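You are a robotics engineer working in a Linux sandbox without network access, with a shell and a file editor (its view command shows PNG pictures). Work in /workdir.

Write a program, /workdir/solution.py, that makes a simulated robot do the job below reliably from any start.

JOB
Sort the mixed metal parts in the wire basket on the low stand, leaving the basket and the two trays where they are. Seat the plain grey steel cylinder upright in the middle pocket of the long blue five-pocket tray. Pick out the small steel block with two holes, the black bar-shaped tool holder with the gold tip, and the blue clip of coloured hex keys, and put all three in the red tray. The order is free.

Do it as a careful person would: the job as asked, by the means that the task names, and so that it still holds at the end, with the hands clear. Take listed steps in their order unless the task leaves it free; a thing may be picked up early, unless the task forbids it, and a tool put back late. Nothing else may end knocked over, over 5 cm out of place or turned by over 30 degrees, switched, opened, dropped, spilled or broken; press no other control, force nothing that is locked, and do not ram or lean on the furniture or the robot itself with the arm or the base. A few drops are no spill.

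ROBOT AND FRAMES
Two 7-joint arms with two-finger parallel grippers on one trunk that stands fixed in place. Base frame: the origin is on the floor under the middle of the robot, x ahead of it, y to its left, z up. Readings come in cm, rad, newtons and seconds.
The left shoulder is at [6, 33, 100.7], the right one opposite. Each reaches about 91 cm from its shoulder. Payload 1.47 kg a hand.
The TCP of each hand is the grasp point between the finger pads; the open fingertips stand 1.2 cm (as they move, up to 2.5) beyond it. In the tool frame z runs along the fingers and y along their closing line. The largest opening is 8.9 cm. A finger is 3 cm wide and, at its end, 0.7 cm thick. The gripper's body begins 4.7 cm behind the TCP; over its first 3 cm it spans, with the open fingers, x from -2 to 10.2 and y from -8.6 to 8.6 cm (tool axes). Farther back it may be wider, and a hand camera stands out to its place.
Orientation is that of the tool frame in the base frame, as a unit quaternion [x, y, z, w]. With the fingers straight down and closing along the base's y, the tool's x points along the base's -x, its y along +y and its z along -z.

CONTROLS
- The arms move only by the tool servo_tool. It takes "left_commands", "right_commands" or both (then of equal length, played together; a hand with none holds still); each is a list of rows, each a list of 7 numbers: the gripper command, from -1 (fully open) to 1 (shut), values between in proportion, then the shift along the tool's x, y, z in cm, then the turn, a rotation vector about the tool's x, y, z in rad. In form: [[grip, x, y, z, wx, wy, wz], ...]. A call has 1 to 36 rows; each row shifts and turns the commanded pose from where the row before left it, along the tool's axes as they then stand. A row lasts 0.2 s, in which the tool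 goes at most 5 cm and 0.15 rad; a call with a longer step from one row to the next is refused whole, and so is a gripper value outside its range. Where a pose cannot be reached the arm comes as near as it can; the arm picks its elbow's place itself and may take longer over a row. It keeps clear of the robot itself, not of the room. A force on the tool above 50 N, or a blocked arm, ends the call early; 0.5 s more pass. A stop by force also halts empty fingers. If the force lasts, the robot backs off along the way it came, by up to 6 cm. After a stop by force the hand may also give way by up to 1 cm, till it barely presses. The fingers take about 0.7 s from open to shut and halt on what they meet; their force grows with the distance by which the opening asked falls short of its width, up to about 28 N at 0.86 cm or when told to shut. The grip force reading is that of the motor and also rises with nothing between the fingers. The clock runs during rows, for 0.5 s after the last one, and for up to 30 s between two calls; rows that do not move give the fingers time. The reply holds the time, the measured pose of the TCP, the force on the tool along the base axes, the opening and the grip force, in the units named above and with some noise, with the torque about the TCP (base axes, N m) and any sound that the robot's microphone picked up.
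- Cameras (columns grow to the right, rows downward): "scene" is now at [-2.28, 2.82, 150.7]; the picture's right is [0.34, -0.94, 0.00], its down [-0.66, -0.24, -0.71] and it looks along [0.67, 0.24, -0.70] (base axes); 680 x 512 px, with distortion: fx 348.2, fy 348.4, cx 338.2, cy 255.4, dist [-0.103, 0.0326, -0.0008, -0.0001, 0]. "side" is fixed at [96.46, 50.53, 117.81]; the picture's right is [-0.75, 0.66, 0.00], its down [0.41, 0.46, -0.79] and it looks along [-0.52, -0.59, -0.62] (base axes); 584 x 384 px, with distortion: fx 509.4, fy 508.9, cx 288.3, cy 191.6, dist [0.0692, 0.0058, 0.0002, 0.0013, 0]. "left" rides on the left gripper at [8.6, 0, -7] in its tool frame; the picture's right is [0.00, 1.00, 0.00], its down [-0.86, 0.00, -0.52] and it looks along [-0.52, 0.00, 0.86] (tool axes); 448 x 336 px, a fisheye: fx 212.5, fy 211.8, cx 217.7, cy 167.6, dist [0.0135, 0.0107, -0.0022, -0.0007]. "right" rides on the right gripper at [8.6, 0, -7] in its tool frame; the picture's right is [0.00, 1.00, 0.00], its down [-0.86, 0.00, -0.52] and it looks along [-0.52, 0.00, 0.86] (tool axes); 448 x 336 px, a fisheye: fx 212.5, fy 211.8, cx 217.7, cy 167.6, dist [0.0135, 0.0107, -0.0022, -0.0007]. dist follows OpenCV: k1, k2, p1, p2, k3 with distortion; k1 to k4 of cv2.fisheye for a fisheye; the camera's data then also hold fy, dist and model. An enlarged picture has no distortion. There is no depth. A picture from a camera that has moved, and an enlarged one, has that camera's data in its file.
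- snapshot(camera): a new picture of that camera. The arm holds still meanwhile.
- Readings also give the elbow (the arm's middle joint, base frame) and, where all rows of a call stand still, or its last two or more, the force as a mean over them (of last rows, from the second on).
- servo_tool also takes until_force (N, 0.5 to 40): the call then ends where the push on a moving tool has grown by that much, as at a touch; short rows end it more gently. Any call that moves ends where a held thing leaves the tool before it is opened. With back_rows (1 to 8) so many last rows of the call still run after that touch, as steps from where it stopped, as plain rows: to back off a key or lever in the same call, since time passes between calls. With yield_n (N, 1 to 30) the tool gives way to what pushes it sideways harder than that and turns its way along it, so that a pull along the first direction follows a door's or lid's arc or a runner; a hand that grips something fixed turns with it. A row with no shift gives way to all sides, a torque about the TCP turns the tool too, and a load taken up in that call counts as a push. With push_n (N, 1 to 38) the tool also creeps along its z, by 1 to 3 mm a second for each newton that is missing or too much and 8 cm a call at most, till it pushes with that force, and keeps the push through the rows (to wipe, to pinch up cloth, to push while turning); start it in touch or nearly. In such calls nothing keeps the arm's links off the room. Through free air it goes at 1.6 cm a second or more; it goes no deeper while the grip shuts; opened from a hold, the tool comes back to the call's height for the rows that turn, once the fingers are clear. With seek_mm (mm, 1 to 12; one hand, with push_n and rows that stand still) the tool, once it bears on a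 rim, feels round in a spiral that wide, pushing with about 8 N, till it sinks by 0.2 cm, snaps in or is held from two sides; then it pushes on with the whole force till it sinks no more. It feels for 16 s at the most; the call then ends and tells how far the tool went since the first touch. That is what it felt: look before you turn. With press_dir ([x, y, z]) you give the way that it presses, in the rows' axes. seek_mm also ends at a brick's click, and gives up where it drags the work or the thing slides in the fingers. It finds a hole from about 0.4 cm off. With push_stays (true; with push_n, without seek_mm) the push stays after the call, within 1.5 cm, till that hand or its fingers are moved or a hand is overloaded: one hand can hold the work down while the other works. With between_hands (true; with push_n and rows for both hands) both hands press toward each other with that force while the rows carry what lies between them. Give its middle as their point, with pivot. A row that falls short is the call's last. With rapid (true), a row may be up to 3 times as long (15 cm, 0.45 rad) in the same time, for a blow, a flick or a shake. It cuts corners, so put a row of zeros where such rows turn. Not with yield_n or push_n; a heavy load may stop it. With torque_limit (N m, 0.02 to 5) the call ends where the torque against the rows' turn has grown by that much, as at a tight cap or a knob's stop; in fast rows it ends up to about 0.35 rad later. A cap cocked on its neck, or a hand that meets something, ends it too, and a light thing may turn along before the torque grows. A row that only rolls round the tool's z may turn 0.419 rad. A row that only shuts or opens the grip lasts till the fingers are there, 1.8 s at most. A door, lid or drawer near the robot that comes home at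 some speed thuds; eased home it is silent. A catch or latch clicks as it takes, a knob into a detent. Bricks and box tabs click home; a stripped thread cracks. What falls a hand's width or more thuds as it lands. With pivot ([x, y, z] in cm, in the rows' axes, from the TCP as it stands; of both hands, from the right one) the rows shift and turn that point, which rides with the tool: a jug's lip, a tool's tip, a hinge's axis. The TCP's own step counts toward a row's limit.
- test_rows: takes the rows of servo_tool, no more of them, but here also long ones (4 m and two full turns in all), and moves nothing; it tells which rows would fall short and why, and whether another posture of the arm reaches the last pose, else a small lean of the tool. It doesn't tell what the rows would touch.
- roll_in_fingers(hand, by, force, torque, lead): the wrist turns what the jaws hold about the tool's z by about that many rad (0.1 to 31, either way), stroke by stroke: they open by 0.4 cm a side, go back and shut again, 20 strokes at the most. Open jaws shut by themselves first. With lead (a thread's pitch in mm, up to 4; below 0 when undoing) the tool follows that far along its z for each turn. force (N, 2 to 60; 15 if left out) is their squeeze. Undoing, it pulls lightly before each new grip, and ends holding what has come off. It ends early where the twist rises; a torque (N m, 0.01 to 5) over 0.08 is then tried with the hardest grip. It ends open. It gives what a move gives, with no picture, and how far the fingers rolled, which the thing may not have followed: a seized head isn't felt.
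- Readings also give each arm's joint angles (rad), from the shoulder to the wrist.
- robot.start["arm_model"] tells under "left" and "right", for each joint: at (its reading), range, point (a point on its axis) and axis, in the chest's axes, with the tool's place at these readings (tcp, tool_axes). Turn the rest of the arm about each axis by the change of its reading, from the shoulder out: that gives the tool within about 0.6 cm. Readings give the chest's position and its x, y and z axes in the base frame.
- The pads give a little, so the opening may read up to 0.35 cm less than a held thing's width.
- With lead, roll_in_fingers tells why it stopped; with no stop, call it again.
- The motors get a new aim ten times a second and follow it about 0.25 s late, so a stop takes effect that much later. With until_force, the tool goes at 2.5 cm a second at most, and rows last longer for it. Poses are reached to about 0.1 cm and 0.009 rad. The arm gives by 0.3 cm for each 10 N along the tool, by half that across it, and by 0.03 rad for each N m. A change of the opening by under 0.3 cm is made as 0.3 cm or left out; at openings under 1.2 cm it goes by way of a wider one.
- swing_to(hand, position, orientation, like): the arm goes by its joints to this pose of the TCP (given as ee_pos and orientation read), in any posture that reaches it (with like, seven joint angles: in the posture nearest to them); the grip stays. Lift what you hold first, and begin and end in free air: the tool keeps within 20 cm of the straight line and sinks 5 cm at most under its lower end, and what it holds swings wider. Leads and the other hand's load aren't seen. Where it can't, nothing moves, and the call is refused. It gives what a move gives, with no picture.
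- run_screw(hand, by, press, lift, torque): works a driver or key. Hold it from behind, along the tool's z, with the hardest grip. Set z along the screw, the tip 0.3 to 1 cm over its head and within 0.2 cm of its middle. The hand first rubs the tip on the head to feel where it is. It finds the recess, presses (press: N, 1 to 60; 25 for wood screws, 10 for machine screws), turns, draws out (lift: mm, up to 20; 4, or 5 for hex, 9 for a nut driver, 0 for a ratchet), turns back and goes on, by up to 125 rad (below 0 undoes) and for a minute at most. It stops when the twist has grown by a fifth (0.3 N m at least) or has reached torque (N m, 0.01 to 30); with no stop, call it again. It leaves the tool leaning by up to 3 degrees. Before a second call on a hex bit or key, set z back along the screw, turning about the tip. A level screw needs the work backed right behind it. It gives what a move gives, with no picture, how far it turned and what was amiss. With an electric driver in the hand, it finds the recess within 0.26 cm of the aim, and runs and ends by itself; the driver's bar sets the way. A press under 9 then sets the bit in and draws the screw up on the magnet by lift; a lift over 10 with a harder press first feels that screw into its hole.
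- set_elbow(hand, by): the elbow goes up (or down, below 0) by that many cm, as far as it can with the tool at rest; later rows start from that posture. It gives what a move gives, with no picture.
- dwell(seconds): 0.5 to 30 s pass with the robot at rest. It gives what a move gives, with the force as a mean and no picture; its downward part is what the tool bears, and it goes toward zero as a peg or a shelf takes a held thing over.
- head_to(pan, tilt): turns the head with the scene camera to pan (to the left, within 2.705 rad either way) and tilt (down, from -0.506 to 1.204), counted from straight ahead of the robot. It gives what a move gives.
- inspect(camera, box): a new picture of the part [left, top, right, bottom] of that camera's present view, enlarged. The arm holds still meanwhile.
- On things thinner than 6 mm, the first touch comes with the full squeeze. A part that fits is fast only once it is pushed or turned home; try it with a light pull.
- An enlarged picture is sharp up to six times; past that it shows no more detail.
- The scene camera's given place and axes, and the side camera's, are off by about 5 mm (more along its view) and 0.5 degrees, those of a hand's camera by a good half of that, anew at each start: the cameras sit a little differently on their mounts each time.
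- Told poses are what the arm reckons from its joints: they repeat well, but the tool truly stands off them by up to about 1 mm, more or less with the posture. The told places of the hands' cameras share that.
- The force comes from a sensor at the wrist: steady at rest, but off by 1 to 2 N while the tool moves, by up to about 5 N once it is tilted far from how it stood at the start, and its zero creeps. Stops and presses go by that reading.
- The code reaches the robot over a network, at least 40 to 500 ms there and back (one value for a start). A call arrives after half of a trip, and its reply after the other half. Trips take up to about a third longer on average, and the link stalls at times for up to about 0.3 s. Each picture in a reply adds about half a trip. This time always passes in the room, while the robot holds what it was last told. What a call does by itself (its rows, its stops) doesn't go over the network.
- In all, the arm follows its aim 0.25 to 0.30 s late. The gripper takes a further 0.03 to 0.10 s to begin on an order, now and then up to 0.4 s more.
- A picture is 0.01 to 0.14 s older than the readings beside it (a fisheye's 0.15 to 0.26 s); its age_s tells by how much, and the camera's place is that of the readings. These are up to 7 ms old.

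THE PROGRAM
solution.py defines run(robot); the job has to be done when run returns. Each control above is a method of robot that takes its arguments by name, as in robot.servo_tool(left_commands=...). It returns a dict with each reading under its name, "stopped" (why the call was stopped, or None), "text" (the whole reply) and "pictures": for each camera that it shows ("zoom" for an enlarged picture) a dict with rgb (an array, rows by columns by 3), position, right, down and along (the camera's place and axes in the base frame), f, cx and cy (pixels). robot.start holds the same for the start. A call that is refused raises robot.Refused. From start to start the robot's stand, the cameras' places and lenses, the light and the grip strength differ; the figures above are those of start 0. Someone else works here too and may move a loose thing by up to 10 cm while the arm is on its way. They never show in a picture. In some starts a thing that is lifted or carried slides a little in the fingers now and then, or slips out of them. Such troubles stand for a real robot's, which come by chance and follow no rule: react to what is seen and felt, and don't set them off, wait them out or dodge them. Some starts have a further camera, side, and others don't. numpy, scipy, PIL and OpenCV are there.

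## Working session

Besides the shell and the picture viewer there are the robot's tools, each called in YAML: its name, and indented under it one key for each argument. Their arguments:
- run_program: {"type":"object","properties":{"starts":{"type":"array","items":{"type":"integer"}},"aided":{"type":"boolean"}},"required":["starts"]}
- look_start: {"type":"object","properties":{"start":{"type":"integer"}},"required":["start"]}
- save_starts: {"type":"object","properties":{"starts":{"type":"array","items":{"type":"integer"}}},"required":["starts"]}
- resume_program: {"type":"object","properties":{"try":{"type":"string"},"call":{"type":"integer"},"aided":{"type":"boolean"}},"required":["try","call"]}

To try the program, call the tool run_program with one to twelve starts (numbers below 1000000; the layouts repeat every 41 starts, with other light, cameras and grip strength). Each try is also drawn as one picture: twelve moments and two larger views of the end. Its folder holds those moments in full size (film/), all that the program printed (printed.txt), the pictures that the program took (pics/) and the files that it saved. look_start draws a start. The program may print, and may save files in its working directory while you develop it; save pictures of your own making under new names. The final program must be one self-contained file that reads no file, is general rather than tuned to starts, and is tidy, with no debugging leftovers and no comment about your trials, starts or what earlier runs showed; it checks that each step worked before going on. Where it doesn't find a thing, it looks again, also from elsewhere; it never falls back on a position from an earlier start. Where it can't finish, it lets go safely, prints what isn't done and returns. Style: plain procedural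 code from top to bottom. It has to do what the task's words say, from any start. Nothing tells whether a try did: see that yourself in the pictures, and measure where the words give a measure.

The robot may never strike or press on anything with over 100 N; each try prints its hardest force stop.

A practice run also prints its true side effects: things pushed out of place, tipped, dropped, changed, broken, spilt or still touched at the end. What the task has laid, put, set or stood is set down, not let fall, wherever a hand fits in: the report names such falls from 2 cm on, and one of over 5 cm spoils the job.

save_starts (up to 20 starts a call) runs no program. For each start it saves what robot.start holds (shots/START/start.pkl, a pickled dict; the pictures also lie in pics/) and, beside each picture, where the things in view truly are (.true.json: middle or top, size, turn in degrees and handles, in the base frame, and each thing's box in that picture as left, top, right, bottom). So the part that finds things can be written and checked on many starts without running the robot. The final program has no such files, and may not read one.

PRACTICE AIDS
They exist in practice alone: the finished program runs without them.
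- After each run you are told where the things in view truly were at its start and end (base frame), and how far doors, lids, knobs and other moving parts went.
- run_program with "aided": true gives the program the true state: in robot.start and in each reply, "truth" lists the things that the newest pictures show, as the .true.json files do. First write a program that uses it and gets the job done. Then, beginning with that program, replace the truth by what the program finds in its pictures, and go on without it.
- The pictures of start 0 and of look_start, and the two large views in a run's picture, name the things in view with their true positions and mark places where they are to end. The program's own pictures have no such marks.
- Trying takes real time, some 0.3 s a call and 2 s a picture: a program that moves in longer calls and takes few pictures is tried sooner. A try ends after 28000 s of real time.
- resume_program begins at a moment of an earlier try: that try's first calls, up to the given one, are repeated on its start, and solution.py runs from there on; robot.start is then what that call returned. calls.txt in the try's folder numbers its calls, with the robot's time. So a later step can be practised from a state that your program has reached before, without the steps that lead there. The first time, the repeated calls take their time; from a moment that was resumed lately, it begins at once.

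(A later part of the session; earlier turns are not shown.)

```bash
cd /workdir && cat src/d_plan.py src/e_move.py
```

```text
# ---------------------------------------------------------------- choosing grasps and places


def tightness(spare, enough):
    """A cost that grows from 0 to 1 as the spare room shrinks from enough to nothing."""
    return np.clip(1 - spare / enough, 0, 1) ** 2


def pad_depth(width, tilt):
    """How far the pads' lowest corner is below the TCP."""
    return fingertip(width) * np.cos(tilt) + PAD_HALF * abs(np.sin(tilt))


def hold_cost(name, size, tool):
    """How poorly the pads hold a thing, given the tool's pose in one of the thing's lying frames."""
    across, along = np.meshgrid(np.linspace(-1.45, 1.45, 15), fingertip(size[1]) - np.linspace(0.1, 4.0, 20))
    pad = carried(tool, np.column_stack([across.ravel(), 0 * across.ravel(), along.ravel()]))[:, [0, 2]]
    face, least = size[[0, 2]] / 2, 2.0
    if name == "cylinder":
        face, least = np.where(face > 2.5, face, 0.3), 1.3
    patch = pad[np.all(np.abs(pad) <= face, axis=1)]
    area = len(patch) * 0.0425
    if area < least:
        return np.inf
    middle = patch.mean(0)
    twist = WEIGHT[name] * abs(middle[0]) / np.linalg.norm(patch - middle, axis=1).mean()
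    return np.inf if twist > 18 else twist / 18 + (least / area) ** 2


def holds(name, pose, roll=0.0):
    """The ways in which the pads could take a thing in this pose, with the hand leaning sideways by roll.

    Each has its cost, the tool's pose, the width between the pads, and the thing's pose in the tool's frame.
    """
    found = []
    for frame, size in lying_frames(name, pose):
        if size[1] > 6:
            continue
        standing = size[2] > 5
        offsets = (-1.2, -0.6, 0.0) if name == "cylinder" and standing else np.arange(-size[0] / 2 - 1, 3, 0.4)
        lifts = (2.4, 3.0) if standing else (0.3, 0.8, 1.3)
        for tilt, offset, lift in product(TILTS, offsets, lifts):
            local = shift(offset, 0, lift + pad_depth(size[1], tilt) - size[2] / 2) @ lean(tilt)
            cost = hold_cost(name, size, local) + 0.3 * abs(tilt) + 4 * abs(roll) + (size[1] > size[0] + 0.1)
            if np.isfinite(cost):
                tool = frame @ raised(turn(x=roll), abs(np.sin(roll)) * (size[1] / 2 + 1.2)) @ local
                found.append(SimpleNamespace(cost=cost, tool=tool, width=size[1],
                                             opening=size[1] + size[2] * abs(np.sin(roll)) * (name != "cylinder"),
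                                             held=np.linalg.inv(frame @ local) @ pose))
    return found


def grasps(job, name, hand):
    """Those holds that this hand reaches and has room for, cheapest first, each with the opening to come with."""
    pose = job.poses[name]
    boxes = surroundings(job, without=[name]) + [(*box, -0.1) for box in thing_boxes(name, pose)]
    found = []
    for roll in (0.0, 0.2, -0.2, 0.4, -0.4):
        options = holds(name, pose, roll)
        tools = np.array([option.tool for option in options])
        reach = spare_reach(hand, tools)
        for play, opening in product((1.6, 0.7), {option.opening for option in options}):
            todo = np.flatnonzero((reach > 0) & [option.opening == opening for option in options])
            room = np.min([hand_gaps(job, hand, raised(tools[todo], rise), opening + spare, boxes)
                           for rise, spare in [(0, 0.3), *product(RISES, [play])]], 0)
            for i, spare in zip(todo[room > 0], room[room > 0]):
                options[i].cost += tightness(reach[i], 1.5) + 0.5 * tightness(spare, 0.3) + 0.5 * (play < 1)
                options[i].cost += sum(np.exp(-np.sum((difference(tools[i], tool) / [1, 1, 1, 0.15, 0.15, 0.15]) ** 2))
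                                       for tool in job.failed_grasps)
                options[i].play = play
                found.append(options[i])
                reach[i] = -1
        if len(found) > 10:
            break
    return sorted(found, key=lambda grasp: grasp.cost)


def tray_frame(job):
    """A frame on the red tray's floor, with x along the tray and away from the right shoulder."""
    frame = job.poses["red"] @ shift(z=FLOOR - SIZE["red"][2] / 2)
    if frame[:3, 0] @ (frame[:3, 3] - SHOULDER["right"]) < 0:
        frame = frame @ turn(z=np.pi)
    return frame


def resting_ways(name, pose):
    """Turns of a thing's own frame that lay it lengthwise along x, the same side up as now if it lies."""
    frames = [(frame, size) for frame, size in lying_frames(name, pose) if size[0] == SIZE[name].max()]
    if frames:
        return [(np.linalg.inv(frame) @ pose, size) for frame, size in frames]
    return [(turn(x=x) @ turn(z=z), SIZE[name]) for x, z in product((0, np.pi), repeat=2)]


def tray_places(job, name):
    """Poses for a part in the red tray, with their costs and the height each is let go above its rest.

    The three parts only just fit side by side: the clip goes forward by one wall, the block back by the
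    other, and the holder, nose first, between them. Lower places are always preferred.
    """
    frame, inside = tray_frame(job), SIZE["red"][:2] / 2 - WALL
    others = [(*box, 0.0) for other in job.poses.keys() - {name, *TRAYS} for box in thing_boxes(other, job.poses[other])]
    side = TRAY_SIDE.get(name, 0)
    poses, costs, drops = [], [], []
    for way, size in resting_ways(name, job.poses[name]):
        length, across = inside[0] - size[0] / 2 - 0.4, inside[1] - size[1] / 2 - 1.9
        for pitch, yaw in np.radians(list(product(*TRAY_TURNS[name]))):
            grid = np.array(list(product(np.linspace(-length, length, 26 if side else 6),
                                         np.linspace(-across, across, 5 if side else 37))))
            low = size[0] / 2 * np.sin(pitch) + size[2] / 2 * np.cos(pitch)
            turned = turn(z=yaw) @ turn(y=pitch) @ way
            level = np.array([frame @ shift(x, y, low) @ turned for x, y in grid])
            rest, spare = np.full(len(grid), 9.0), np.zeros(len(grid))
            for height in np.arange(4.0, -0.01, -0.2):
                room = thing_gaps(name, raised(level, height), others)
                free = (room > -0.08) & ((rest <= height + 0.21) | (height > 3.99))
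                rest[free], spare[free] = height, room[free]
            cost = 3 * rest + 6 * pitch + abs(yaw) - 3 * np.minimum(spare, 0.4)
            if side:
                cost += (2.0 if side > 0 else 0.4) * (length - side * grid[:, 0]) + 0.5 * (across - side * grid[:, 1])
            for drop in (0.0, 0.6, 1.2):
                poses += [raised(pose, height + drop) for pose, height in zip(level[rest < 5], rest[rest < 5])]
                costs += list(cost[rest < 5] + 2 * drop)
                drops += [drop] * np.sum(rest < 5)
    return np.array(poses), np.array(costs), np.array(drops)


def pocket_pose(job):
    """The cylinder's pose when it is seated in the middle pocket."""
    return job.poses["blue"] @ shift(z=FLOOR + (SIZE["cylinder"][2] - SIZE["blue"][2]) / 2)


def final_places(job, name):
    if name != "cylinder":
        return tray_places(job, name)
    seat = shift(*pocket_pose(job)[:3, 3])
    poses = np.array([seat @ turn(z=z) @ turn(x=x) for z in np.radians(range(0, 360, 5)) for x in (0, np.pi)])
    return poses, np.zeros(len(poses)), np.zeros(len(poses))


def floor_places(job, name):
    """Free places on the basket's floor for a part, the same side up as now."""
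    ways = [turn(), turn(x=np.pi)] if name == "cylinder" else [resting_ways(name, job.poses[name])[0][0]]
    poses = []
    for way, z in product(ways, np.radians(range(0, 360, 30))):
        turned = shift(z=half_height(name, way)) @ turn(z=z) @ way
        poses += [job.basket @ shift(x, y) @ turned for x in np.arange(-22, 23, 1.5) for y in np.arange(-10.5, 11, 1.5)]
    poses = np.array(poses)
    room = thing_gaps(name, poses, surroundings(job, without=[name], room=0.8)[1:])
    keep = (room > 0) & ~is_over(job, "red", poses)
    away = np.linalg.norm(poses[keep, :2, 3] - job.poses[name][:2, 3], axis=1)
    return poses[keep], 0.03 * away + tightness(room[keep], 1.5), np.zeros(keep.sum())


def best_pairs(job, name, hand, options, places, count=1, slack=0.0):
    """The cheapest pairs of a hold and a place at which the hand reaches, fits and can open, with margins less slack."""
    poses, place_costs, drops = places
    if not options or not len(poses):
        return []
    boxes = surroundings(job, without=[name], room=0.1)
    pairs = []
    for g, grasp in enumerate(options):
        tools = poses @ np.linalg.inv(grasp.held)
        reach = spare_reach(hand, tools) + slack
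        swing = np.arccos(np.clip(tools[:, :3, 1] @ grasp.tool[:3, 1], -1, 1))
        cost = grasp.cost + place_costs + 0.7 * tightness(reach, 1.0) + 0.1 * swing
        pairs += [np.column_stack([cost, 0 * cost + g, np.arange(len(poses))])[reach > 0]]
    pairs = np.concatenate(pairs)
    pairs = pairs[np.argsort(pairs[:, 0])][:150000]
    to_tool = np.linalg.inv([option.held for option in options])
    found = []
    for start in range(0, len(pairs), 1500):
        if len(found) >= count and found[count - 1].cost < pairs[start, 0] + 0.2:
            break
        costs, g, p = pairs[start:start + 1500].T
        g, p = g.astype(int), p.astype(int)
        tools, widths = poses[p] @ to_tool[g], np.array([options[k].width for k in g])
        room = np.full(len(g), 9.0)
        for width, rise in product(set(widths), RISES):
            todo = (widths == width) & (room > 0)
            spare = hand_gaps(job, hand, raised(tools[todo], rise), width + RELEASE, boxes) + slack
            room[todo] = np.minimum(room[todo], spare)
        found += [SimpleNamespace(cost=costs[i] + tightness(room[i], 0.3), hand=hand, grasp=options[g[i]],
                                  tool=tools[i], pose=poses[p[i]], drop=drops[p[i]]) for i in np.flatnonzero(room > 0)]
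        found.sort(key=lambda pair: pair.cost)
    return found[:count]


def relay_places(job, name, ideal):
    """Places on the basket's floor from which a part can be taken with one of the ideal holds."""
    poses, costs, drops = floor_places(job, name)
    onward = np.full(len(poses), np.inf)
    boxes = surroundings(job, without=[name])
    for pair in ideal[:3]:
        for flip in (turn(), turn(z=np.pi), turn(x=np.pi), turn(y=np.pi)):
            tools = poses @ flip @ np.linalg.inv(pair.grasp.held)
            reach = spare_reach(pair.hand, tools)
            todo = np.flatnonzero(reach > 0.5)
            room = np.min([hand_gaps(job, pair.hand, raised(tools[todo], rise), pair.grasp.width + 2.6, boxes)
                           for rise in (0.6, HOVER)], 0)
            cost = pair.cost - ideal[0].cost + tightness(reach[todo], 2.5) + tightness(room, 0.8)
            onward[todo] = np.minimum(onward[todo], np.where(room > 0, cost, np.inf))
    keep = np.isfinite(onward)
    return poses[keep], (costs + onward)[keep], drops[keep]


def plan_part(job, name, tolerance):
    """The next move for a part: to its final place, or to a stop from which that can be done much better."""
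    def cheapest(options, places, count=1):
        pairs = [pair for hand in SHOULDER for pair in best_pairs(job, name, hand, options[hand], places, count)]
        return sorted(pairs, key=lambda pair: pair.cost)

    options = {hand: grasps(job, name, hand) for hand in SHOULDER}
    places = final_places(job, name)
    direct = cheapest(options, places)
    ideal = cheapest(dict.fromkeys(SHOULDER, holds(name, job.poses[name])), places, 10)
    if direct and (not ideal or direct[0].cost < ideal[0].cost + tolerance):
        return direct[0], None
    stops = relay_places(job, name, ideal)
    relay = cheapest({hand: options[hand][:150] for hand in SHOULDER}, stops)
    if relay:
        return relay[0], stops
    if direct:
        return direct[0], None
    raise Trouble(f"there is no way to move the {WORDS[name]}")


def plan_slide(job, name):
    """How to slide a part that lies in the red tray over to its wall, to make room for the next one.

    The hand either closes on wall and part together, one finger outside, or pushes with shut fingers.
    """
    side, frame = TRAY_SIDE[name], tray_frame(job)
    lying = np.linalg.inv(frame) @ job.poses[name]
    corners = carried(lying, CORNERS * SIZE[name] / 2)
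    width = SIZE[name][np.abs(lying[1, :3]).argmax()]
    outside, far = SIZE["red"][1] / 2, (side * corners[:, 1]).min()
    span = outside - far + 0.8
    squeeze = (outside + 0.4 - span / 2, span), (outside - (width + WALL) / 2, width + WALL)
    push = (far - FINGER - 0.4, 0.0), (outside - WALL - width - FINGER + 0.15, 0.0)
    boxes, beside = surroundings(job, room=0.1), surroundings(job, without=["red", name], room=0.1)
    best = None
    for hand, way, tilt, x, lift in product(SHOULDER, (squeeze, push), TILTS, np.arange(-7, 7, 0.3), (0.3, 0.8, 1.3)):
        (first, wide), (last, narrow) = way
        tip = x + fingertip(narrow) * np.sin(tilt) + PAD_HALF * np.cos(tilt) * np.array([-1, 1])
        overlap = min(tip[1], corners[:, 0].max()) - max(tip[0], corners[:, 0].min())
        cost = 0.15 * abs(tip.mean() - lying[0, 3]) + 0.3 * (abs(tilt) + lift) - 0.5 * overlap + (way is push)
        if wide > FULL_OPENING or overlap < 1 or lift + 0.8 + 0.6 * (way is push) > corners[:, 2].max():
            continue
        start, end = (frame @ shift(x, side * y, lift + pad_depth(narrow, tilt)) @ lean(tilt) for y in (first, last))
        reach = spare_reach(hand, [start, end]).min()
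        if reach > 0 and (not best or cost < best.cost):
            room = min(hand_gaps(job, hand, [raised(start, rise) for rise in RISES], wide, boxes).min(),
                       hand_gaps(job, hand, [raised(end, rise) for rise in RISES], min(narrow + 0.8, wide), beside).min())
            cost += tightness(reach, 0.5) + tightness(room, 0.3)
            if room > 0 and (not best or cost < best.cost):
                best = SimpleNamespace(cost=cost, hand=hand, start=start, end=end, wide=wide, narrow=narrow)
    return best

# ---------------------------------------------------------------- moving


def tool_pose(reading, hand):
    pose = shift(*reading[hand + "_ee_pos"])
    pose[:3, :3] = Rotation.from_quat(reading[hand + "_orientation"]).as_matrix()
    return pose


def grip_command(opening):
    return float(np.clip(1 - 2 * opening / FULL_OPENING, -1, 1))


def set_opening(job, hand, opening):
    """Open or close the fingers, and tell how far apart they are then."""
    job.opening[hand] = opening
    job.now = job.robot.servo_tool(**{hand + "_commands": [[grip_command(opening)] + [0.0] * 6] * 3})
    return job.now[hand + "_width"]


def move(job, hand, way, guard=None, step=3.0, opening=None):
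    """Go straight through the poses of the way, and tell whether the last one was reached.

    With a guard, the hand stops where it meets that force. With an opening, the fingers go there meanwhile.
    """
    poses = [job.aim[hand]]
    for goal in way:
        poses += between(poses[-1], goal, step, 0.12)
    openings = np.linspace(job.opening[hand], job.opening[hand] if opening is None else opening, len(poses))
    job.opening[hand] = openings[-1]
    rows = []
    for before, after, width in zip(poses, poses[1:] + poses[-1:], [*openings[1:], openings[-1]]):
        rows.append([grip_command(width), *map(float, difference(np.eye(4), np.linalg.inv(before) @ after))])
    for first in range(0, len(rows), 36):
        job.now = job.robot.servo_tool(**{hand + "_commands": rows[first:first + 36]},
                                       **({"until_force": guard} if guard else {}))
        if job.now["stopped"]:
            break
    error = difference(tool_pose(job.now, hand), way[-1])
    arrived = not job.now["stopped"] and np.linalg.norm(error[:3]) < 0.5 and np.linalg.norm(error[3:]) < 0.03
    job.aim[hand] = way[-1] if arrived else tool_pose(job.now, hand)
    if job.load and job.load.hand == hand:
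        job.poses[job.load.name] = job.aim[hand] @ job.load.held
        if abs(job.now[hand + "_width"] - job.load.width) > 0.5:
            raise Slip(f"the {WORDS[job.load.name]} has slipped from the fingers")
    return arrived


def route(job, hand, goal):
    """The lowest way up, across and down that the arm reaches and that keeps hand and load clear."""
    start, load = job.aim[hand], job.load if job.load and job.load.hand == hand else None
    width, joints = load.width if load else job.opening[hand], np.array(job.now[hand + "_joint angles"])

    def clear(poses, room, sag):
        boxes = surroundings(job, without=[load.name] if load else [], room=room)
        spare = min(spare_reach(hand, poses).min() + 0.2, hand_gaps(job, hand, poses, width, boxes).min() + 0.1)
        return spare > 0 and (not load or thing_gaps(load.name, raised(poses, -sag) @ load.held, boxes).min() > 0)

    for lift, inward, about in product(np.arange(0, 20), (0, 4, 8), (0, np.pi)):
        level = max(start[2, 3], goal[2, 3]) + lift
        first, last = raised(start, level - start[2, 3]), raised(goal, level - goal[2, 3])
        middle = nudged(first, difference(first, last) / 2)
        middle = nudged(middle, np.r_[inward * unit(SHOULDER[hand] - middle[:3, 3]) * [1, 1, 0], 0, 0, about])
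        across = [first] + between(first, middle, 1.5, 0.1) + between(middle, last, 1.5, 0.1)
        upright = [raised(end, rise) for end in (start, goal) for rise in np.arange(HOVER, level - end[2, 3], 1.5)]
        way = [first, middle, last, goal]
        if clear(np.array(across), 0.9, SAG) and clear(np.array(upright + [first]), 0.0, 0.0):
            if arm_room(job, hand, joints, [start] + way) > min(0.0, arm_room(job, hand, joints, [start] * 2) - 0.1):
                return way
    raise Trouble(f"the {hand} hand finds no free way")


def travel(job, hand, goal):
    """Go to a pose by a free route, feeling the way wherever the hand is down among the things."""
    way = route(job, hand, goal)
    low = job.basket[2, 3] + 12
    if way[0][2, 3] < low:
        legs = [(way[:1], None), (way[1:], BUMP)]
    elif goal[2, 3] < low:
        legs = [(way[:3] + [raised(goal, low - goal[2, 3])], None), ([goal], BUMP)]
    else:
        legs = [(way, None)]
    for leg, guard in legs:
        if not move(job, hand, leg, guard):
            raise Trouble(f"the {hand} hand was stopped on its way")


def swing(job, hand, tool, like):
    job.now = job.robot.swing_to(hand=hand, position=tool[:3, 3].tolist(), like=list(map(float, like)),
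                                 orientation=Rotation.from_matrix(tool[:3, :3]).as_quat().tolist())
    job.aim[hand] = tool_pose(job.now, hand)


def approach(job, hand, work, opening):
    """Go to the first of the poses of some work; high above it, set the elbow so that the wrist stays clear in all."""
    gate = raised(work[0], job.basket[2, 3] + GATE_HEIGHT - work[0][2, 3])
    travel(job, hand, gate)
    set_opening(job, hand, opening)
    joints = np.array(job.now[hand + "_joint angles"])
    options = [joints] + postures(job, hand, joints)
    rooms = np.array([arm_room(job, hand, option, [gate] + work) for option in options])
    best = np.argmax(np.minimum(rooms, 2.0) - [0.6 * abs(option[2]) + 0.3 * (option is not joints) for option in options])
    if rooms[best] < 0:
        raise Trouble(f"the {hand} wrist would come too near the basket")
    if best:
        swing(job, hand, gate, options[best])
    travel(job, hand, work[0])


def rise(job, hand, height=HOVER):
    if not move(job, hand, [raised(job.aim[hand], height)], step=1.0):
        raise Trouble(f"the {hand} hand was stopped on its way up")


def lower(job, hand, tool, beyond, way=()):
    """Go down a way to a pose, and up to so far beyond, until something is felt; tell how high above it that is."""
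    if move(job, hand, [*way, raised(tool, 0.6)], TOUCH, step=0.4):
        move(job, hand, [raised(tool, -beyond)], TOUCH, step=0.12)
    return job.aim[hand][2, 3] - tool[2, 3]


def parked(hand):
    return shift(42, SHOULDER[hand][1], PARK_HEIGHT) @ lean(0)


def ready_arms(job):
    """Lift both hands, draw them back out of the head's view, and turn their cameras ahead."""
    for hand in SHOULDER:
        rise(job, hand, max(PARK_HEIGHT - job.aim[hand][2, 3], 0))
    for hand in SHOULDER:
        move(job, hand, [shift(*(parked(hand) - job.aim[hand])[:3, 3]) @ job.aim[hand]])
        swing(job, hand, parked(hand), ELBOW_UP)


def use_hand(job, hand):
    """Only one hand is over the basket at a time."""
    if job.hand != hand:
        travel(job, job.hand, parked(job.hand))
        job.hand = hand
```

```bash
cd /workdir && cat src/f_look.py src/g_task.py
```

```text
# ---------------------------------------------------------------- looking


def camera_mount(job, hand):
    """The told pose of a hand's camera in the tool's frame."""
    return np.linalg.inv(tool_pose(job.robot.start, hand)) @ camera_pose(job.robot.start["pictures"][hand])


def zoom(job, hand, points):
    """An enlarged view, by a hand's camera, of the part of its picture that holds these points."""
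    lens = job.robot.start["pictures"][hand]
    pixels, frame = project(lens, job.aim[hand] @ camera_mount(job, hand), points), np.array(lens["rgb"].shape[1::-1])
    low, high = np.maximum(pixels.min(0), 0), np.minimum(pixels.max(0), frame)
    side = int(np.clip((high - low).max(), 100, 300))
    corner = np.clip((low + high - side) / 2, 0, frame - side).astype(int)
    picture = job.robot.inspect(camera=hand, box=[*corner.tolist(), *(corner + side).tolist()])["pictures"]["zoom"]
    return view_of(job, hand, picture, picture["position"][2] - job.basket[2, 3])


def around(job, name, margin):
    """The corners of a thing and its surroundings; of the long tray only its three middle pockets."""
    return carried(job.poses[name], CORNERS * (np.minimum(SIZE[name] / 2, 8.5) + [margin, margin, 0]))


def find_basket(job):
    """Turn the head till it sees a basket's rim with both trays inside."""
    for pan, tilt in HEAD_TURNS:
        job.now = job.robot.head_to(pan=pan, tilt=tilt)
        rows, columns = job.robot.start["pictures"]["scene"]["rgb"].shape[:2]
        box = [columns // 6, rows // 6, columns * 5 // 6, rows * 5 // 6]
        views = [view_of(job, "scene", job.robot.inspect(camera="scene", box=box)["pictures"]["zoom"], 115)]
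        rims = [search(job, views, "basket", shift(65, 0, height), (60, 75), 2 * RIM) for height in range(45, 90, 3)]
        poses = [fit(job, views, "basket", raised(rim, -RIM[2]), LEVEL, WIDE)
                 for _, rim in sorted(rims, key=lambda found: -found[0])[:4]]
        basket = max(poses, key=lambda pose: match(job, views, "basket", pose))
        if all(search(job, views, tray, raised(basket, SIZE[tray][2]), RIM[:2], SIZE[tray])[0] > 0.1 for tray in TRAYS):
            job.basket = basket if basket[:3, 1] @ (basket[:3, 3] - SHOULDER["right"]) > 0 else basket @ turn(z=np.pi)
            return
    raise Trouble("the basket with the two trays is not to be seen")


def calibrate(job, hand):
    """Find where a hand's camera really sits, from how it sees the open fingers against several backgrounds."""
    mount, views = camera_mount(job, hand), []
    for tilt in (0.8, 0.6, 0.4):
        move(job, hand, [parked(hand) @ turn(y=tilt)], opening=FULL_OPENING)
        views.append(zoom(job, hand, carried(job.aim[hand], CORNERS * [2, 6, 2])))
        views[-1].pose, views[-1].hand = mount, []
    move(job, hand, [parked(hand)])
    fingers = fit(job, views, "fingers", np.eye(4), FREE[:3], (*COARSE, 0.5, 0.5, 0.25))
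    if np.linalg.norm(fingers[:3, 3]) < 1.2:
        job.mounts[hand] = np.linalg.inv(fingers @ mount) @ mount


def viewpoint(job, x, y, height=26.0):
    """A pose from which the right hand's camera looks down into the basket, drawn in to where the arm reaches."""
    tool = job.basket @ shift(x, y, height) @ turn(z=np.pi / 2) @ lean(0.44)
    inward = unit((SHOULDER["right"] - tool[:3, 3]) * [1, 1, 0])
    poses = np.array([shift(*(inward * way)) @ tool for way in range(30)])
    return poses[np.argmax(spare_reach("right", poses) >= 2)]


def measure_basket(job):
    """The head tells the basket's place only roughly; measure its rim with the right hand's camera."""
    views = []
    for x in (-8, 4):
        travel(job, "right", viewpoint(job, x, -10, 32))
        picture = job.robot.snapshot(camera="right")["pictures"]["right"]
        views.append(view_of(job, "right", picture, picture["position"][2] - job.basket[2, 3] - RIM[2]))
    poses = [fit(job, views, "basket", raised(job.basket, change), LEVEL, WIDE + COARSE + FINE) for change in (0, -2, 2)]
    job.basket = max(poses, key=lambda pose: match(job, views, "basket", pose))


def survey(job):
    """Find everything in the basket anew; while something does not show clearly, look from more places."""
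    use_hand(job, "right")
    views = []
    for pair in VIEWPOINTS:
        for x, y in pair:
            travel(job, "right", viewpoint(job, x, y))
            set_opening(job, "right", FULL_OPENING)
            views += [zoom(job, "right", carried(job.basket, CORNERS * [14, 15, 0] + [half, 0, 2])) for half in (11, -11)]
        before, job.poses, least = job.poses, {}, 1.0
        for name in (*TRAYS, "cylinder", "keys", "holder", "block"):
            pose, score = locate(job, views, name, before.get(name))
            least = min(least, score)
            if score > FAINT:
                job.poses[name] = pose
        if least > CLEAR:
            break
    if not all(tray in job.poses for tray in TRAYS):
        raise Trouble("the two trays are not to be seen")
    return views


def measure_floor(job, views):
    """Set the height of the basket's floor by the trays that stand on it."""
    change = np.mean([(fit(job, views, tray, job.poses[tray], LEVEL, FINE * 2) - job.poses[tray])[2, 3] for tray in TRAYS])
    job.basket = raised(job.basket, change)


def remeasure(job, view, name):
    """Take a thing's pose from a close view, and tell whether it is still about where it was."""
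    before = job.poses[name]
    pose, score = refit(job, [view], name, [shift(*(way * before[:3, 0])) @ before for way in (0, 2, -2, 4, -4)], FLAT)
    still = score > FAINT and farthest_move(name, before, pose) < 0.9
    if still:
        job.poses[name] = pose
    return still


def confirm(job, view, name):
    """Make sure of a thing's pose before acting on it; with the red tray, of the parts in it too."""
    if not remeasure(job, view, name):
        raise Trouble(f"the {WORDS[name]} is not where it was")
    for part in PARTS:
        if name == "red" and part in job.poses and is_placed(job, part) and is_over(job, "red", job.poses[part]):
            remeasure(job, view, part)


def look_at_load(job, *trays):
    """Measure how the load sits in the fingers, in one picture with the tray that it is over; tell how far it shifted."""
    load, tool = job.load, job.aim[job.load.hand]
    view = zoom(job, load.hand, np.concatenate([around(job, name, 1.2) for name in (load.name, *trays)]))
    expected = tool @ load.held
    pose = locate_held(job, view, load.name, tool, expected)
    # The pads keep the load in their middle, so what it seems to be off sideways is the camera's error.
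    centring = shift(*(tool[:3, 1] * (tool[:3, 1] @ (expected - pose)[:3, 3])))
    job.poses[load.name], view.pose = centring @ pose, centring @ view.pose
    load.held = np.linalg.inv(tool) @ job.poses[load.name]
    for tray in trays:
        confirm(job, view, tray)
    return farthest_move(load.name, expected, job.poses[load.name])

# ---------------------------------------------------------------- the steps of the job


def take(job, name, plan):
    """Look once more from above the part, go down, shut the fingers on it, lift it and see that it came along."""
    hand, grasp = plan.hand, plan.grasp
    use_hand(job, hand)
    opening = grasp.opening + grasp.play
    on_part = np.linalg.inv(job.poses[name]) @ grasp.tool
    above = raised(grasp.tool, HOVER)
    approach(job, hand, [above, grasp.tool, above, raised(plan.tool, HOVER), plan.tool], opening)
    confirm(job, zoom(job, hand, around(job, name, 2.5)), name)
    tool = job.poses[name] @ on_part
    if not move(job, hand, [raised(tool, HOVER), tool], TOUCH, step=0.5):
        if np.linalg.norm((job.aim[hand] - tool)[:3, 3]) > 0.4:
            raise Trouble(f"the hand met something on its way down to the {WORDS[name]}")
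        rise(job, hand, 0.2)
    tool = job.aim[hand]
    if abs(set_opening(job, hand, 0.0) - grasp.width) > 0.35:
        set_opening(job, hand, opening)
        raise Trouble(f"the fingers did not close on the {WORDS[name]} as they should")
    job.load = SimpleNamespace(name=name, hand=hand, held=grasp.held, taken=grasp.held, width=grasp.width)
    rise(job, hand, 3.0)
    if look_at_load(job) > 1.0:
        lower(job, hand, tool, 0.0)
        release(job, RELEASE)
        raise Slip(f"the {WORDS[name]} has slid in the fingers")


def release(job, play):
    hand, width = job.load.hand, job.load.width
    job.load = None
    set_opening(job, hand, width + play)
    rise(job, hand)


def aim_at(job, places, limit):
    """The best of the places for the load as it now sits in the fingers; a slight swing need not be made good."""
    load, way = job.load, difference(job.load.taken, job.load.held)
    options = [SimpleNamespace(held=held, cost=cost, width=load.width, tool=job.aim[load.hand]) for held, cost in
               ((load.held, 0.0), (shift(*way[:3]) @ load.taken, 12 * np.linalg.norm(way[3:])))]
    pairs = best_pairs(job, load.name, load.hand, options, places, slack=0.15)
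    if not pairs or pairs[0].cost > limit:
        raise Slip(f"the {WORDS[load.name]} has shifted too far in the fingers")
    return pairs[0]


def put_in_tray(job, plan):
    """Line the part up with the tray in one picture and lower it; if it lands on something, try a little aside."""
    name, hand, limit = job.load.name, job.load.hand, plan.cost - plan.grasp.cost + 2.5
    travel(job, hand, raised(plan.tool, HOVER + 0.4))
    for aside in (0.0, 0.2, -0.2):
        look_at_load(job, "red")
        plan = aim_at(job, tray_places(job, name), limit)
        across = tray_frame(job)[:3, 1] * TRAY_SIDE["keys"]
        tool = shift(*(aside * across)) @ plan.tool
        way = [raised(tool, HOVER + 0.4)]
        if name == "holder":
            # The gap is narrow: come down clear of the clip, then lean on the clip's side to miss the block.
            wide, tool = shift(*(-0.35 * across)) @ tool, shift(*(0.1 * across)) @ tool
            way = [raised(wide, HOVER + 0.4), raised(wide, 1.15), raised(tool, 1.05)]
        height = lower(job, hand, tool, 0.0 if plan.drop else 0.5, way)
        if height + plan.drop < 1.3:
            release(job, RELEASE)
            return
        rise(job, hand, HOVER + 0.4 - height)
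    raise Trouble(f"the {WORDS[name]} met something on its way into the tray")


def put_in_pocket(job, plan):
    """Line the cylinder up with the pocket in one picture and lower it; if it lands on a wall, try a little aside."""
    hand = job.load.hand
    travel(job, hand, raised(plan.tool, 2.4))
    for aside in [(0, 0), (0, 0), (0.18, 0), (-0.18, 0), (0, 0.18), (0, -0.18)]:
        look_at_load(job, "blue")
        tool = shift(*(job.poses["blue"][:3, :2] @ aside)) @ aim_at(job, final_places(job, "cylinder"), 3.0).tool
        if lower(job, hand, tool, 0.8, [raised(tool, 1.9)]) < 0.6:
            release(job, 1.6)
            return
        rise(job, hand, 0.8)
    raise Trouble("the cylinder does not go into the pocket")


def put_on_floor(job, plan, places):
    hand = job.load.hand
    travel(job, hand, raised(plan.tool, 2.6))
    look_at_load(job)
    tool = aim_at(job, places, np.inf).tool
    travel(job, hand, raised(tool, 2.4))
    lower(job, hand, tool, 1.0)
    release(job, RELEASE)


def move_part(job, name):
    """Take a part one move nearer to where it belongs. A grasp that came to nothing is shunned afterwards."""
    job.tries[name] += 1
    plan, stops = plan_part(job, name, 0.7 * (job.stops[name] + 1) ** 2)
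    try:
        take(job, name, plan)
        if stops is not None:
            put_on_floor(job, plan, stops)
            job.stops[name] += 1
        elif name == "cylinder":
            put_in_pocket(job, plan)
        else:
            put_in_tray(job, plan)
    except Trouble as trouble:
        if not isinstance(trouble, Slip):
            job.failed_grasps.append(plan.grasp.tool)
        raise


def slide_part(job, name):
    job.slides[name] += 1
    plan = plan_slide(job, name)
    if not plan:
        return
    hand = plan.hand
    use_hand(job, hand)
    on_tray = np.linalg.inv(job.poses["red"]) @ [plan.start, plan.end]
    approach(job, hand, [raised(plan.start, HOVER + 0.4), plan.start, plan.end], plan.wide)
    confirm(job, zoom(job, hand, around(job, "red", 2.5)), "red")
    start, end = job.poses["red"] @ on_tray
    if not move(job, hand, [raised(start, HOVER + 0.4), start], TOUCH, step=0.4):
        if np.linalg.norm((job.aim[hand] - start)[:3, 3]) > 0.4:
            raise Trouble(f"the hand met something beside the {WORDS[name]}")
        rise(job, hand, 0.3)
    end = raised(end, (job.aim[hand] - start)[2, 3])
    move(job, hand, [end], BUMP, step=0.2, opening=max(plan.narrow - 0.3, 0))
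    if plan.narrow:
        set_opening(job, hand, plan.narrow + 0.8)
    else:
        move(job, hand, [nudged(end, 0.2 * difference(end, start))])
    rise(job, hand)


def recover(job):
    """After a trouble: set down whatever is still held, on a free place or else right below, and lift the hand."""
    hand = job.hand
    job.now = job.robot.dwell(seconds=1.0)
    if job.load and abs(job.now[hand + "_width"] - job.load.width) < 0.5:
        try:
            places = floor_places(job, job.load.name)
            put_on_floor(job, aim_at(job, places, np.inf), places)
            return
        except (Trouble, job.robot.Refused) as trouble:
            print("Trouble:", trouble)
            job.now = job.robot.dwell(seconds=1.0)
    held, job.load = job.load, None
    if held and job.now[hand + "_width"] > 0.8:
        move(job, hand, [raised(job.aim[hand], job.basket[2, 3] + 2.5 - job.aim[hand][2, 3])], TOUCH, step=0.3)
        set_opening(job, hand, job.now[hand + "_width"] + RELEASE)
    move(job, hand, [raised(job.aim[hand], HOVER)], step=1.0)


def tray_corners(job, name):
    return carried(np.linalg.inv(tray_frame(job)) @ job.poses[name], CORNERS * SIZE[name] / 2)


def is_placed(job, name):
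    if not job.poses.keys() >= {name, *TRAYS} or (job.load and job.load.name == name):
        return False
    if name == "cylinder":
        off = job.poses[name][:3, 3] - pocket_pose(job)[:3, 3]
        return np.hypot(off[0], off[1]) < 0.5 and abs(off[2]) < 0.6 and abs(job.poses[name][2, 2]) > 0.99
    corners = tray_corners(job, name)
    return np.all(np.abs(corners[:, :2]) < SIZE["red"][:2] / 2 + 0.1) and corners[:, 2].mean() < SIZE["red"][2]


def next_step(job):
    """The step to do next and the part that it is for, or None when nothing more can be done."""
    waiting = [name for name in PARTS if not is_placed(job, name)]
    for name, side in TRAY_SIDE.items():
        if name not in waiting and "holder" in waiting and job.slides[name] < 2:
            if SIZE["red"][1] / 2 - WALL - np.max(side * tray_corners(job, name)[:, 1]) > 0.4:
                return slide_part, name
    waiting = [name for name in waiting if name in job.poses and job.tries[name] < 10]
    return (move_part, min(waiting, key=lambda name: job.tries[name] // 5)) if waiting else None


def sort_parts(job):
    """Look, do one step, and look again, till everything is in its place; then take the hand away."""
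    for _ in range(40):
        try:
            survey(job)
            step = next_step(job)
            if not step:
                travel(job, job.hand, parked(job.hand))
                return
            step[0](job, step[1])
        except (Trouble, job.robot.Refused) as trouble:
            print("Trouble:", trouble)
            recover(job)
    travel(job, job.hand, parked(job.hand))


def run(robot):
    job = SimpleNamespace(robot=robot, now=robot.start, hand="right", load=None, basket=None, poses={}, mounts={},
                          aim={hand: tool_pose(robot.start, hand) for hand in SHOULDER},
                          opening=dict.fromkeys(SHOULDER, FULL_OPENING), edges=edge_models(),
                          tries=Counter(), stops=Counter(), slides=Counter(), failed_grasps=[])
    try:
        ready_arms(job)
        find_basket(job)
        for hand in SHOULDER:
            calibrate(job, hand)
        measure_basket(job)
        measure_floor(job, survey(job))
        sort_parts(job)
    except (Trouble, robot.Refused) as trouble:
        print("Trouble:", trouble)
    missing = [WORDS[name] for name in PARTS if not is_placed(job, name)]
    print("Not in place: " + ", ".join(missing) if missing else "All four parts are in their places.")
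```

```bash
cd /workdir && cat dev/hooks.py dev/build.sh dev/mc_tray.py dev/vis.py dev/see.py dev/offline.py
```

```text
# ---------------------------------------------------------------- DEV: notes and logs
import pickle, time, traceback
LOG=[]; NOTES=open('notes.txt','w'); STATE=SimpleNamespace(job=None,reply=None,tag='',truth={})
np.set_printoptions(precision=2,suppress=True,linewidth=250)
TRUE={"hex key set":("keys",0),"spare chuck jaw":("block",-90),"turning tool holder":("holder",-90),"steel blank":("cylinder",0),"reject tray":("red",0),"pocket tray":("blue",0)}
def say(*a):
    NOTES.write(f"{STATE.job.now['time'] if STATE.job else 0:6.1f} "+' '.join(map(str,a))+'\n'); NOTES.flush()
_print=print
def print(*a): say('PRINT',*a,'|',(STATE.job.now.get('stopped') or '')[:90]); _print(*a)
def true_poses(r):
    T=r.get('truth') or []; T=T['things'] if isinstance(T,dict) else T; out={}
    for t in T:
        if t['name'] in TRUE:
            n,a=TRUE[t['name']]; P=shift(*t['centre'])@turn(z=np.radians(t['yaw']+a))
            out[n]=(P@shift(-.1,0,-.15) if n=='holder' else P,t['tilt'])
    return out
def uvz(job,P):
    L=np.linalg.inv(job.basket)@P; return f'(u{-L[0,3]:.1f} v{L[1,3]:.1f} z{L[2,3]:.1f} az{np.degrees(heading(P)):.0f} t{np.degrees(np.arcsin(np.clip(P[2,0],-1,1))):.0f})'
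def off(n,P):
    if n not in STATE.truth: return ''
    T,tl=STATE.truth[n]; d=P[:3,3]-T[:3,3]; a=0 if n=='cylinder' else (np.degrees(heading(P)-heading(T))+90)%180-90
    t=np.degrees(np.arccos(min(np.abs(P[2,:3]).max(),1)))
    return f'**{d} a{a:.0f} t{t:.0f}/{tl}' if np.linalg.norm(d)>.35 or abs(a)>2.5 or abs(t-tl)>5 else f'e{np.hypot(d[0],d[1]):.2f}'
class Watch:
    def __init__(s,robot): s.robot=robot
    def __getattr__(s,k):
        f=getattr(s.robot,k)
        if k in('start','Refused'): return f
        def g(**kw):
            r=f(**kw); STATE.reply=r
            if k in('inspect','snapshot'): STATE.truth.update(true_poses(r))
            extra=[a for a in r if 'leant' in a or 'sound' in a or 'heard' in a or 'short' in a]
            if extra: say('   !!',[(a,r[a]) for a in extra])
            if r.get('stopped') and 'as much as was asked' not in r['stopped']: say('   STOP',r['stopped'][:120])
            return r
        return g
def hook(name,before=None,after=None):
    f=globals()[name]
    def g(*a,**k):
        if before: before(*a,**k)
        r=f(*a,**k)
        if after: after(r,*a,**k)
        return r
    globals()[name]=g
def begin(job): STATE.job=job
def tag(t): return lambda job,*a: setattr(STATE,'tag',t(job,*a) if callable(t) else t)
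def keep(v,job,camera,picture,distance):
    p=dict(picture); p['rgb']=cv2.imencode('.png',p['rgb'])[1]
    LOG.append(dict(tag=STATE.tag,hand=camera,pic=p,truth=STATE.reply.get('truth'),now={k:v for k,v in job.now.items() if k not in('pictures','truth','arm_model','text')},
        load=job.load and dict(vars(job.load)),poses=dict(job.poses),aim=dict(job.aim),basket=job.basket,mounts=dict(job.mounts)))
SC={}
hook('ready_arms',begin); hook('view_of',None,keep)
hook('find_basket',tag('head'),lambda r,job: say('head basket',job.basket[:3,3],'%.1f'%np.degrees(heading(job.basket))))
hook('calibrate',tag('fingers'),lambda r,job,hand: say('mount',hand,job.mounts.get(hand,np.eye(4))[:3,3]))
hook('measure_basket',tag('wide'),lambda r,job: say('wide basket',job.basket[:3,3],'%.1f'%np.degrees(heading(job.basket))))
hook('measure_floor',None,lambda r,job,v: say('floor %.2f'%job.basket[2,3]))
hook('locate',None,lambda r,job,v,n,e: SC.update({n:r}))
def surveyed(r,job):
    say(f'survey #{len(LOG)-1} views {len(r)}',' '.join(f'| {n[:3]} {s:.2f} {off(n,P)}' for n,(P,s) in SC.items()))
    F=np.linalg.inv(tray_frame(job))
    say('    ',' '.join(n[:3]+(str((F@P)[:3,3].round(1))+'%.0f'%np.degrees(np.arcsin(P[2,0])) if n in PARTS[:3] and is_placed(job,n) else uvz(job,P)) for n,P in job.poses.items()))
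hook('survey',tag('survey'),surveyed)
hook('plan_part',lambda *a: setattr(STATE,'t0',time.process_time()),lambda r,job,name,tol: say(f"PLAN {name} {r[0].hand} {'final' if r[1] is None else 'relay'} cost {r[0].cost:.2f} pick",uvz(job,r[0].grasp.tool),'place',uvz(job,r[0].tool),'drop',r[0].drop,'%.0fs'%(time.process_time()-STATE.t0)))
hook('plan_slide',None,lambda r,job,name: say('SLIDE',name,r and (r.hand,uvz(job,r.start),'%.1f>%.1f'%(r.wide,r.narrow))))
hook('take',tag(lambda job,name,plan:'confirm '+name)); hook('slide_part',tag('confirm red'))
hook('refit',None,lambda r,job,v,n,g,f: SC.update({n:r}))
hook('remeasure',None,lambda r,job,v,n: say(f'    remeasure #{len(LOG)-1}',n,r,'%.2f'%SC[n][1],off(n,SC[n][0])))
hook('look_at_load',tag(lambda job,*a:'load '+job.load.name),lambda r,job,*a: say(f'    load #{len(LOG)-1}',job.load.name,'shift %.2f'%r,'swing %.0f'%np.degrees(np.linalg.norm(difference(job.load.taken,job.load.held)[3:])),off(job.load.name,job.poses[job.load.name])))
hook('aim_at',None,lambda r,job,p,l: say('    aim cost %.2f of %.2f'%(r.cost,l),uvz(job,r.tool),'drop',r.drop))
hook('lower',None,lambda r,*a: say('    lower %.2f'%r))
_run=run
def run(robot):
    try: _run(Watch(robot))
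    except Exception: say(traceback.format_exc()); raise
    finally:
        pickle.dump(dict(log=LOG,start={k:v for k,v in robot.start.items() if k!='pictures'},lens={k:{a:b for a,b in v.items() if a!='rgb'} for k,v in robot.start['pictures'].items()}),open('log.pkl','wb'))
# sh dev/build.sh [dev]
cd /workdir; cat src/a_head.py src/b_geom.py src/c_vision.py src/d_plan.py src/e_move.py src/f_look.py src/g_task.py > solution.py
if [ "$1" = dev ]; then cat dev/hooks.py >> solution.py; fi
python3 -m py_compile solution.py; rm -rf __pycache__
exec(open('/workdir/dev/vis.py').read())
ST={'A':(66.96,3.07),'B':(74.03,-4.0),'C':(74.03,3.07),'D':(70.495,-.465)}
START=pickle.load(open('/workdir/shots/2/start.pkl','rb'))
def mk(s):
    B=shift(*ST[s],53.8)@turn(z=np.radians(-45))
    def P(u,v,n,alongv): return B@shift(-u,v,SIZE[n][2]/2)@turn(z=np.pi/2*alongv)
    return SimpleNamespace(robot=SimpleNamespace(start=START),basket=B,failed_grasps=[],load=None,aim={},poses=dict(keys=P(7.04,5.97,'keys',0),blue=P(-.93,.41,'blue',1),red=P(-10.8,.5,'red',1),block=P(6.97,-8.03,'block',1),cylinder=P(16.97,8,'cylinder',0),holder=P(15.98,-1.0,'holder',1)))
rng=np.random.default_rng(1)
def jit(P,s,a): return nudged(P,np.r_[rng.normal(0,s,2),0,0,0,rng.normal(0,np.radians(a))])
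def where(job,pair):
    L=np.linalg.inv(tray_frame(job))@pair.pose; return f'{pair.cost:5.2f} {L[:3,3]} yaw{(np.degrees(heading(L))+90)%180-90:.0f} t{np.degrees(np.arcsin(pair.tool[2,0])):.0f} d{pair.drop}'
if __name__=='__main__':
 for s in sys.argv[1]:
  for name in sys.argv[2].split(','):
   for k in range(int(sys.argv[3])):
    job=mk(s); job.basket=jit(job.basket,.2,.3); job.poses['red']=jit(job.poses['red'],.2,.7); F=tray_frame(job)
    if name!='keys': job.poses['keys']=jit(F@shift(rng.uniform(2.3,2.6) if s in'BC' else 2.8,2.35,1.4),.07,.7)
    if name=='holder': job.poses['block']=jit(F@shift(-4.85,-2.85,.9),.07,.7)
    t0=time.time(); line=f'{s} {name} '
    for r in range(3):
        pair,stops=plan_part(job,name,.7*(r+1)**2)
        if stops is None: break
        job.poses[name]=jit(pair.pose,.2,1); line+='relay '
    line+=where(job,pair); g=pair.grasp; tool=pair.tool; job.aim[pair.hand]=tool
    held=shift(*(tool[:3,:3].T@(unit(tool[:3,0]*[1,1,0])*rng.normal(0,.15))))@g.held
    job.load=SimpleNamespace(name=name,hand=pair.hand,held=held,taken=g.held,width=g.width)
    E=jit(job.poses['red'],.15,.4)@np.linalg.inv(job.poses['red'])
    for n in ('red','keys','block'):
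        if n!=name and is_over(job,'red',job.poses[n]) or n=='red': job.poses[n]=jit(E@job.poses[n],.04,.3)
    try: line+=' -> '+where(job,aim_at(job,tray_places(job,name),99))
    except Trouble: line+=' -> NONE'
    print(line,'%.0fs'%(time.time()-t0),flush=True)
"""offline harness"""
import sys,time; sys.path.insert(0,'/workdir/dev')
from logs import *
for f in ('a_head','b_geom','c_vision','d_plan','e_move','f_look','g_task'): exec(compile(open(f'/workdir/src/{f}.py').read(),f'/workdir/src/{f}.py','exec'))
np.set_printoptions(precision=2,suppress=True,linewidth=200)
TRUE={"hex key set":("keys",0),"spare chuck jaw":("block",-90),"turning tool holder":("holder",-90),"steel blank":("cylinder",0),"reject tray":("red",0),"pocket tray":("blue",0)}
def truth(e):
    out={}; tilt={}
    T=e['truth'] or []; T=T['things'] if isinstance(T,dict) else T
    for t in T:
        if t['name'] in TRUE:
            n,a=TRUE[t['name']]; P=shift(*t['centre'])@turn(z=np.radians(t['yaw']+a))
            if n=='holder': P=P@shift(-.1,0,-.15)
            out[n]=P; tilt[n]=t['tilt']
    return out,tilt
EDGES=edge_models()
STANDS=((66.96,3.07),(74.03,-4.0),(74.03,3.07),(70.495,-0.465))
def true_basket(D):
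    e=[e for e in D['log'] if e['tag']=='survey'][0]; k=truth(e)[0]['blue'][:2,3]
    c=min(STANDS,key=lambda c:np.hypot(*(k-c))); return shift(*c,53.8)@turn(z=-np.pi/4)
def new_job(D):
    return SimpleNamespace(edges=EDGES,poses={},mounts={},aim={},now=None,basket=true_basket(D),load=None)
def job_at(D,i):
    e=D['log'][i]; st=dict(D['start'],pictures=D['lens'])
    return SimpleNamespace(edges=EDGES,poses=dict(e['poses']),mounts=e['mounts'],aim=e['aim'],now=e['now'],basket=e['basket'],load=e['load'] and SimpleNamespace(**e['load']),
        robot=SimpleNamespace(start=st),failed_grasps=[],tries=Counter(),stops=Counter(),slides=Counter())
def view(job,e):
    job.now=e['now']; job.aim=e.get('aim') or {h:tool_pose(e['now'],h) for h in SHOULDER}
    p=pic(e); return view_of(job,e['hand'],p,p['position'][2]-53.8 if e['hand']!='scene' else 115)
def uvz(job,P):
    L=np.linalg.inv(job.basket)@P; return f'(u{-L[0,3]:.1f} v{L[1,3]:.1f} z{L[2,3]:.1f} az{np.degrees(heading(P)):.0f} t{np.degrees(np.arcsin(np.clip(P[2,0],-1,1))):.0f})'
def draw(job,v,poses,zoom=2,crop=None):
    im=cv2.resize(np.clip(v.rgb*255,0,255).astype(np.uint8),None,fx=zoom,fy=zoom,interpolation=cv2.INTER_CUBIC); allp=[]
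    for n,P in poses.items():
        pts,nor,_,_=job.edges[n.rstrip('_')]; pts,nor=carried(P,pts),nor@P[:3,:3].T
        fr=np.sum(nor[:,:2]*unit(pts-v.pose[:3,3])[:,None],-1)<0; b=np.sum(nor[:,0]*nor[:,1],-1)
        seen=(fr[:,0]!=fr[:,1])|(fr.all(1)&((b<.5)|(b>.999)))
        px=(project(v.picture,v.pose,pts[seen])+.5)*zoom-.5; allp.append(px)
        for x,y in px:
            if abs(x)<9999 and abs(y)<9999: cv2.circle(im,(int(round(x)),int(round(y))),0 if zoom<4 else 1,(255,0,255) if n[-1]=='_' else (0,255,0),-1)
    if crop:
        px=np.concatenate(allp); a=np.maximum(px.min(0)-crop*zoom,0).astype(int); b=(px.max(0)+crop*zoom).astype(int); im=im[a[1]:b[1],a[0]:b[0]]
    return im
exec(open('/workdir/dev/vis.py').read())
ims=[]
for a in sys.argv[1:]:
    run,idx=a.split(':'); D=load(run)
    for i in idx.split(','): ims.append(pic(D['log'][int(i)])['rgb'])
show(ims,min(len(ims),4))
import time,sys,pickle
import numpy as np
src=''.join(open(f'/workdir/src/{n}.py').read() for n in ('a_head','b_geom','d_plan'))
exec(src)
U=np.array([-1,1,0])/2**.5;V=np.array([1,1,0])/2**.5
ST={'A':(66.96,3.07),'B':(74.03,-4.0),'C':(74.03,3.07),'D':(70.495,-.465)}
START=pickle.load(open('/workdir/shots/2/start.pkl','rb'))
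def mk(s):
    B=shift(*ST[s],53.8)@turn(z=np.radians(-45))   # x=-u, y=+v
    def P(u,v,n,alongv): return B@shift(-u,v,SIZE[n][2]/2)@turn(z=np.pi/2*alongv)
    return SimpleNamespace(robot=SimpleNamespace(start=START),basket=B,poses=dict(keys=P(7.04,5.97,'keys',0),blue=P(-.93,.41,'blue',1),red=P(-10.8,.5,'red',1),block=P(6.97,-8.03,'block',1),cylinder=P(16.97,8,'cylinder',0),holder=P(15.98,-1.0,'holder',1)))
def uv(job,T):
    d=T[:3,3]-job.basket[:3,3]; return f'({d@U:.1f},{d@V:.1f},{d[2]:.1f}) az{np.degrees(heading(T)):.0f} tilt{np.degrees(np.arcsin(T[2,0])):.0f}'
def post(job,hand,work):
    q=np.array([0.162, -0.316, -0.154, 2.499, -0.059, 0.956, 0.049])*([1]*7 if hand=='left' else [-1,1,-1,1,-1,1,-1])
    gate = raised(work[0], job.basket[2, 3] + GATE_HEIGHT - work[0][2, 3])
    for T in between(arm_pose(job,hand,q)[0],gate,2,.1): q=joints_at(job,hand,q,T)
    o=[q]+postures(job,hand,q); r=np.array([arm_room(job,hand,x,[gate]+work) for x in o]); k=np.argsort([x[2] for x in o])
    print('      rooms now %.2f:%.1f |'%(q[2],r[0]),' '.join('%.2f:%.1f'%(o[i][2],r[i]) for i in k))
def show(job,name,pair,final):
    g=pair.grasp
    print(' ',name,pair.hand,'final' if final else 'relay',f'cost {pair.cost:.2f}/{g.cost:.2f} open {g.opening+getattr(g,'play',0):.1f} pick',uv(job,g.tool),f'reach {spare_reach(pair.hand,g.tool)[0]:.1f} held',g.held[:3,3].round(1),'place',uv(job,pair.tool),f'reach {spare_reach(pair.hand,pair.tool)[0]:.1f}','tray',(np.linalg.inv(tray_frame(job))@pair.pose)[:3,3].round(2),pair.drop)
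if __name__=='__main__':
  for s in sys.argv[1]:
    job=mk(s); print(s)
    for name in PARTS:
        for k in range(3):
            t=time.time(); pair,stops=plan_part(job,name,0.7); final=stops is None; show(job,name,pair,final); t1=time.time()
            post(job,pair.hand,[raised(pair.grasp.tool,HOVER),pair.grasp.tool,raised(pair.grasp.tool,HOVER),raised(pair.tool,HOVER),pair.tool]); print('      time',round(t1-t,1),round(time.time()-t1,1))
            job.poses[name]=raised(pair.pose,-pair.drop)
            if final: break
        if name in TRAY_SIDE:
            t=time.time(); q=plan_slide(job,name); print('   squeeze',q and (q.hand,round(q.cost,2),uv(job,q.start),round(q.wide,1),uv(job,q.end)),round(time.time()-t,1))
            if q: post(job,q.hand,[raised(q.start,HOVER),q.start,q.end])
            F=tray_frame(job); L=np.linalg.inv(F)@job.poses[name]; L[1,3]=TRAY_SIDE[name]*(4.2-SIZE[name][1]/2)
            if s=='C' and name=='keys': L=shift(0,-.7,0)@L@turn(z=-.14)
            job.poses[name]=F@L
```

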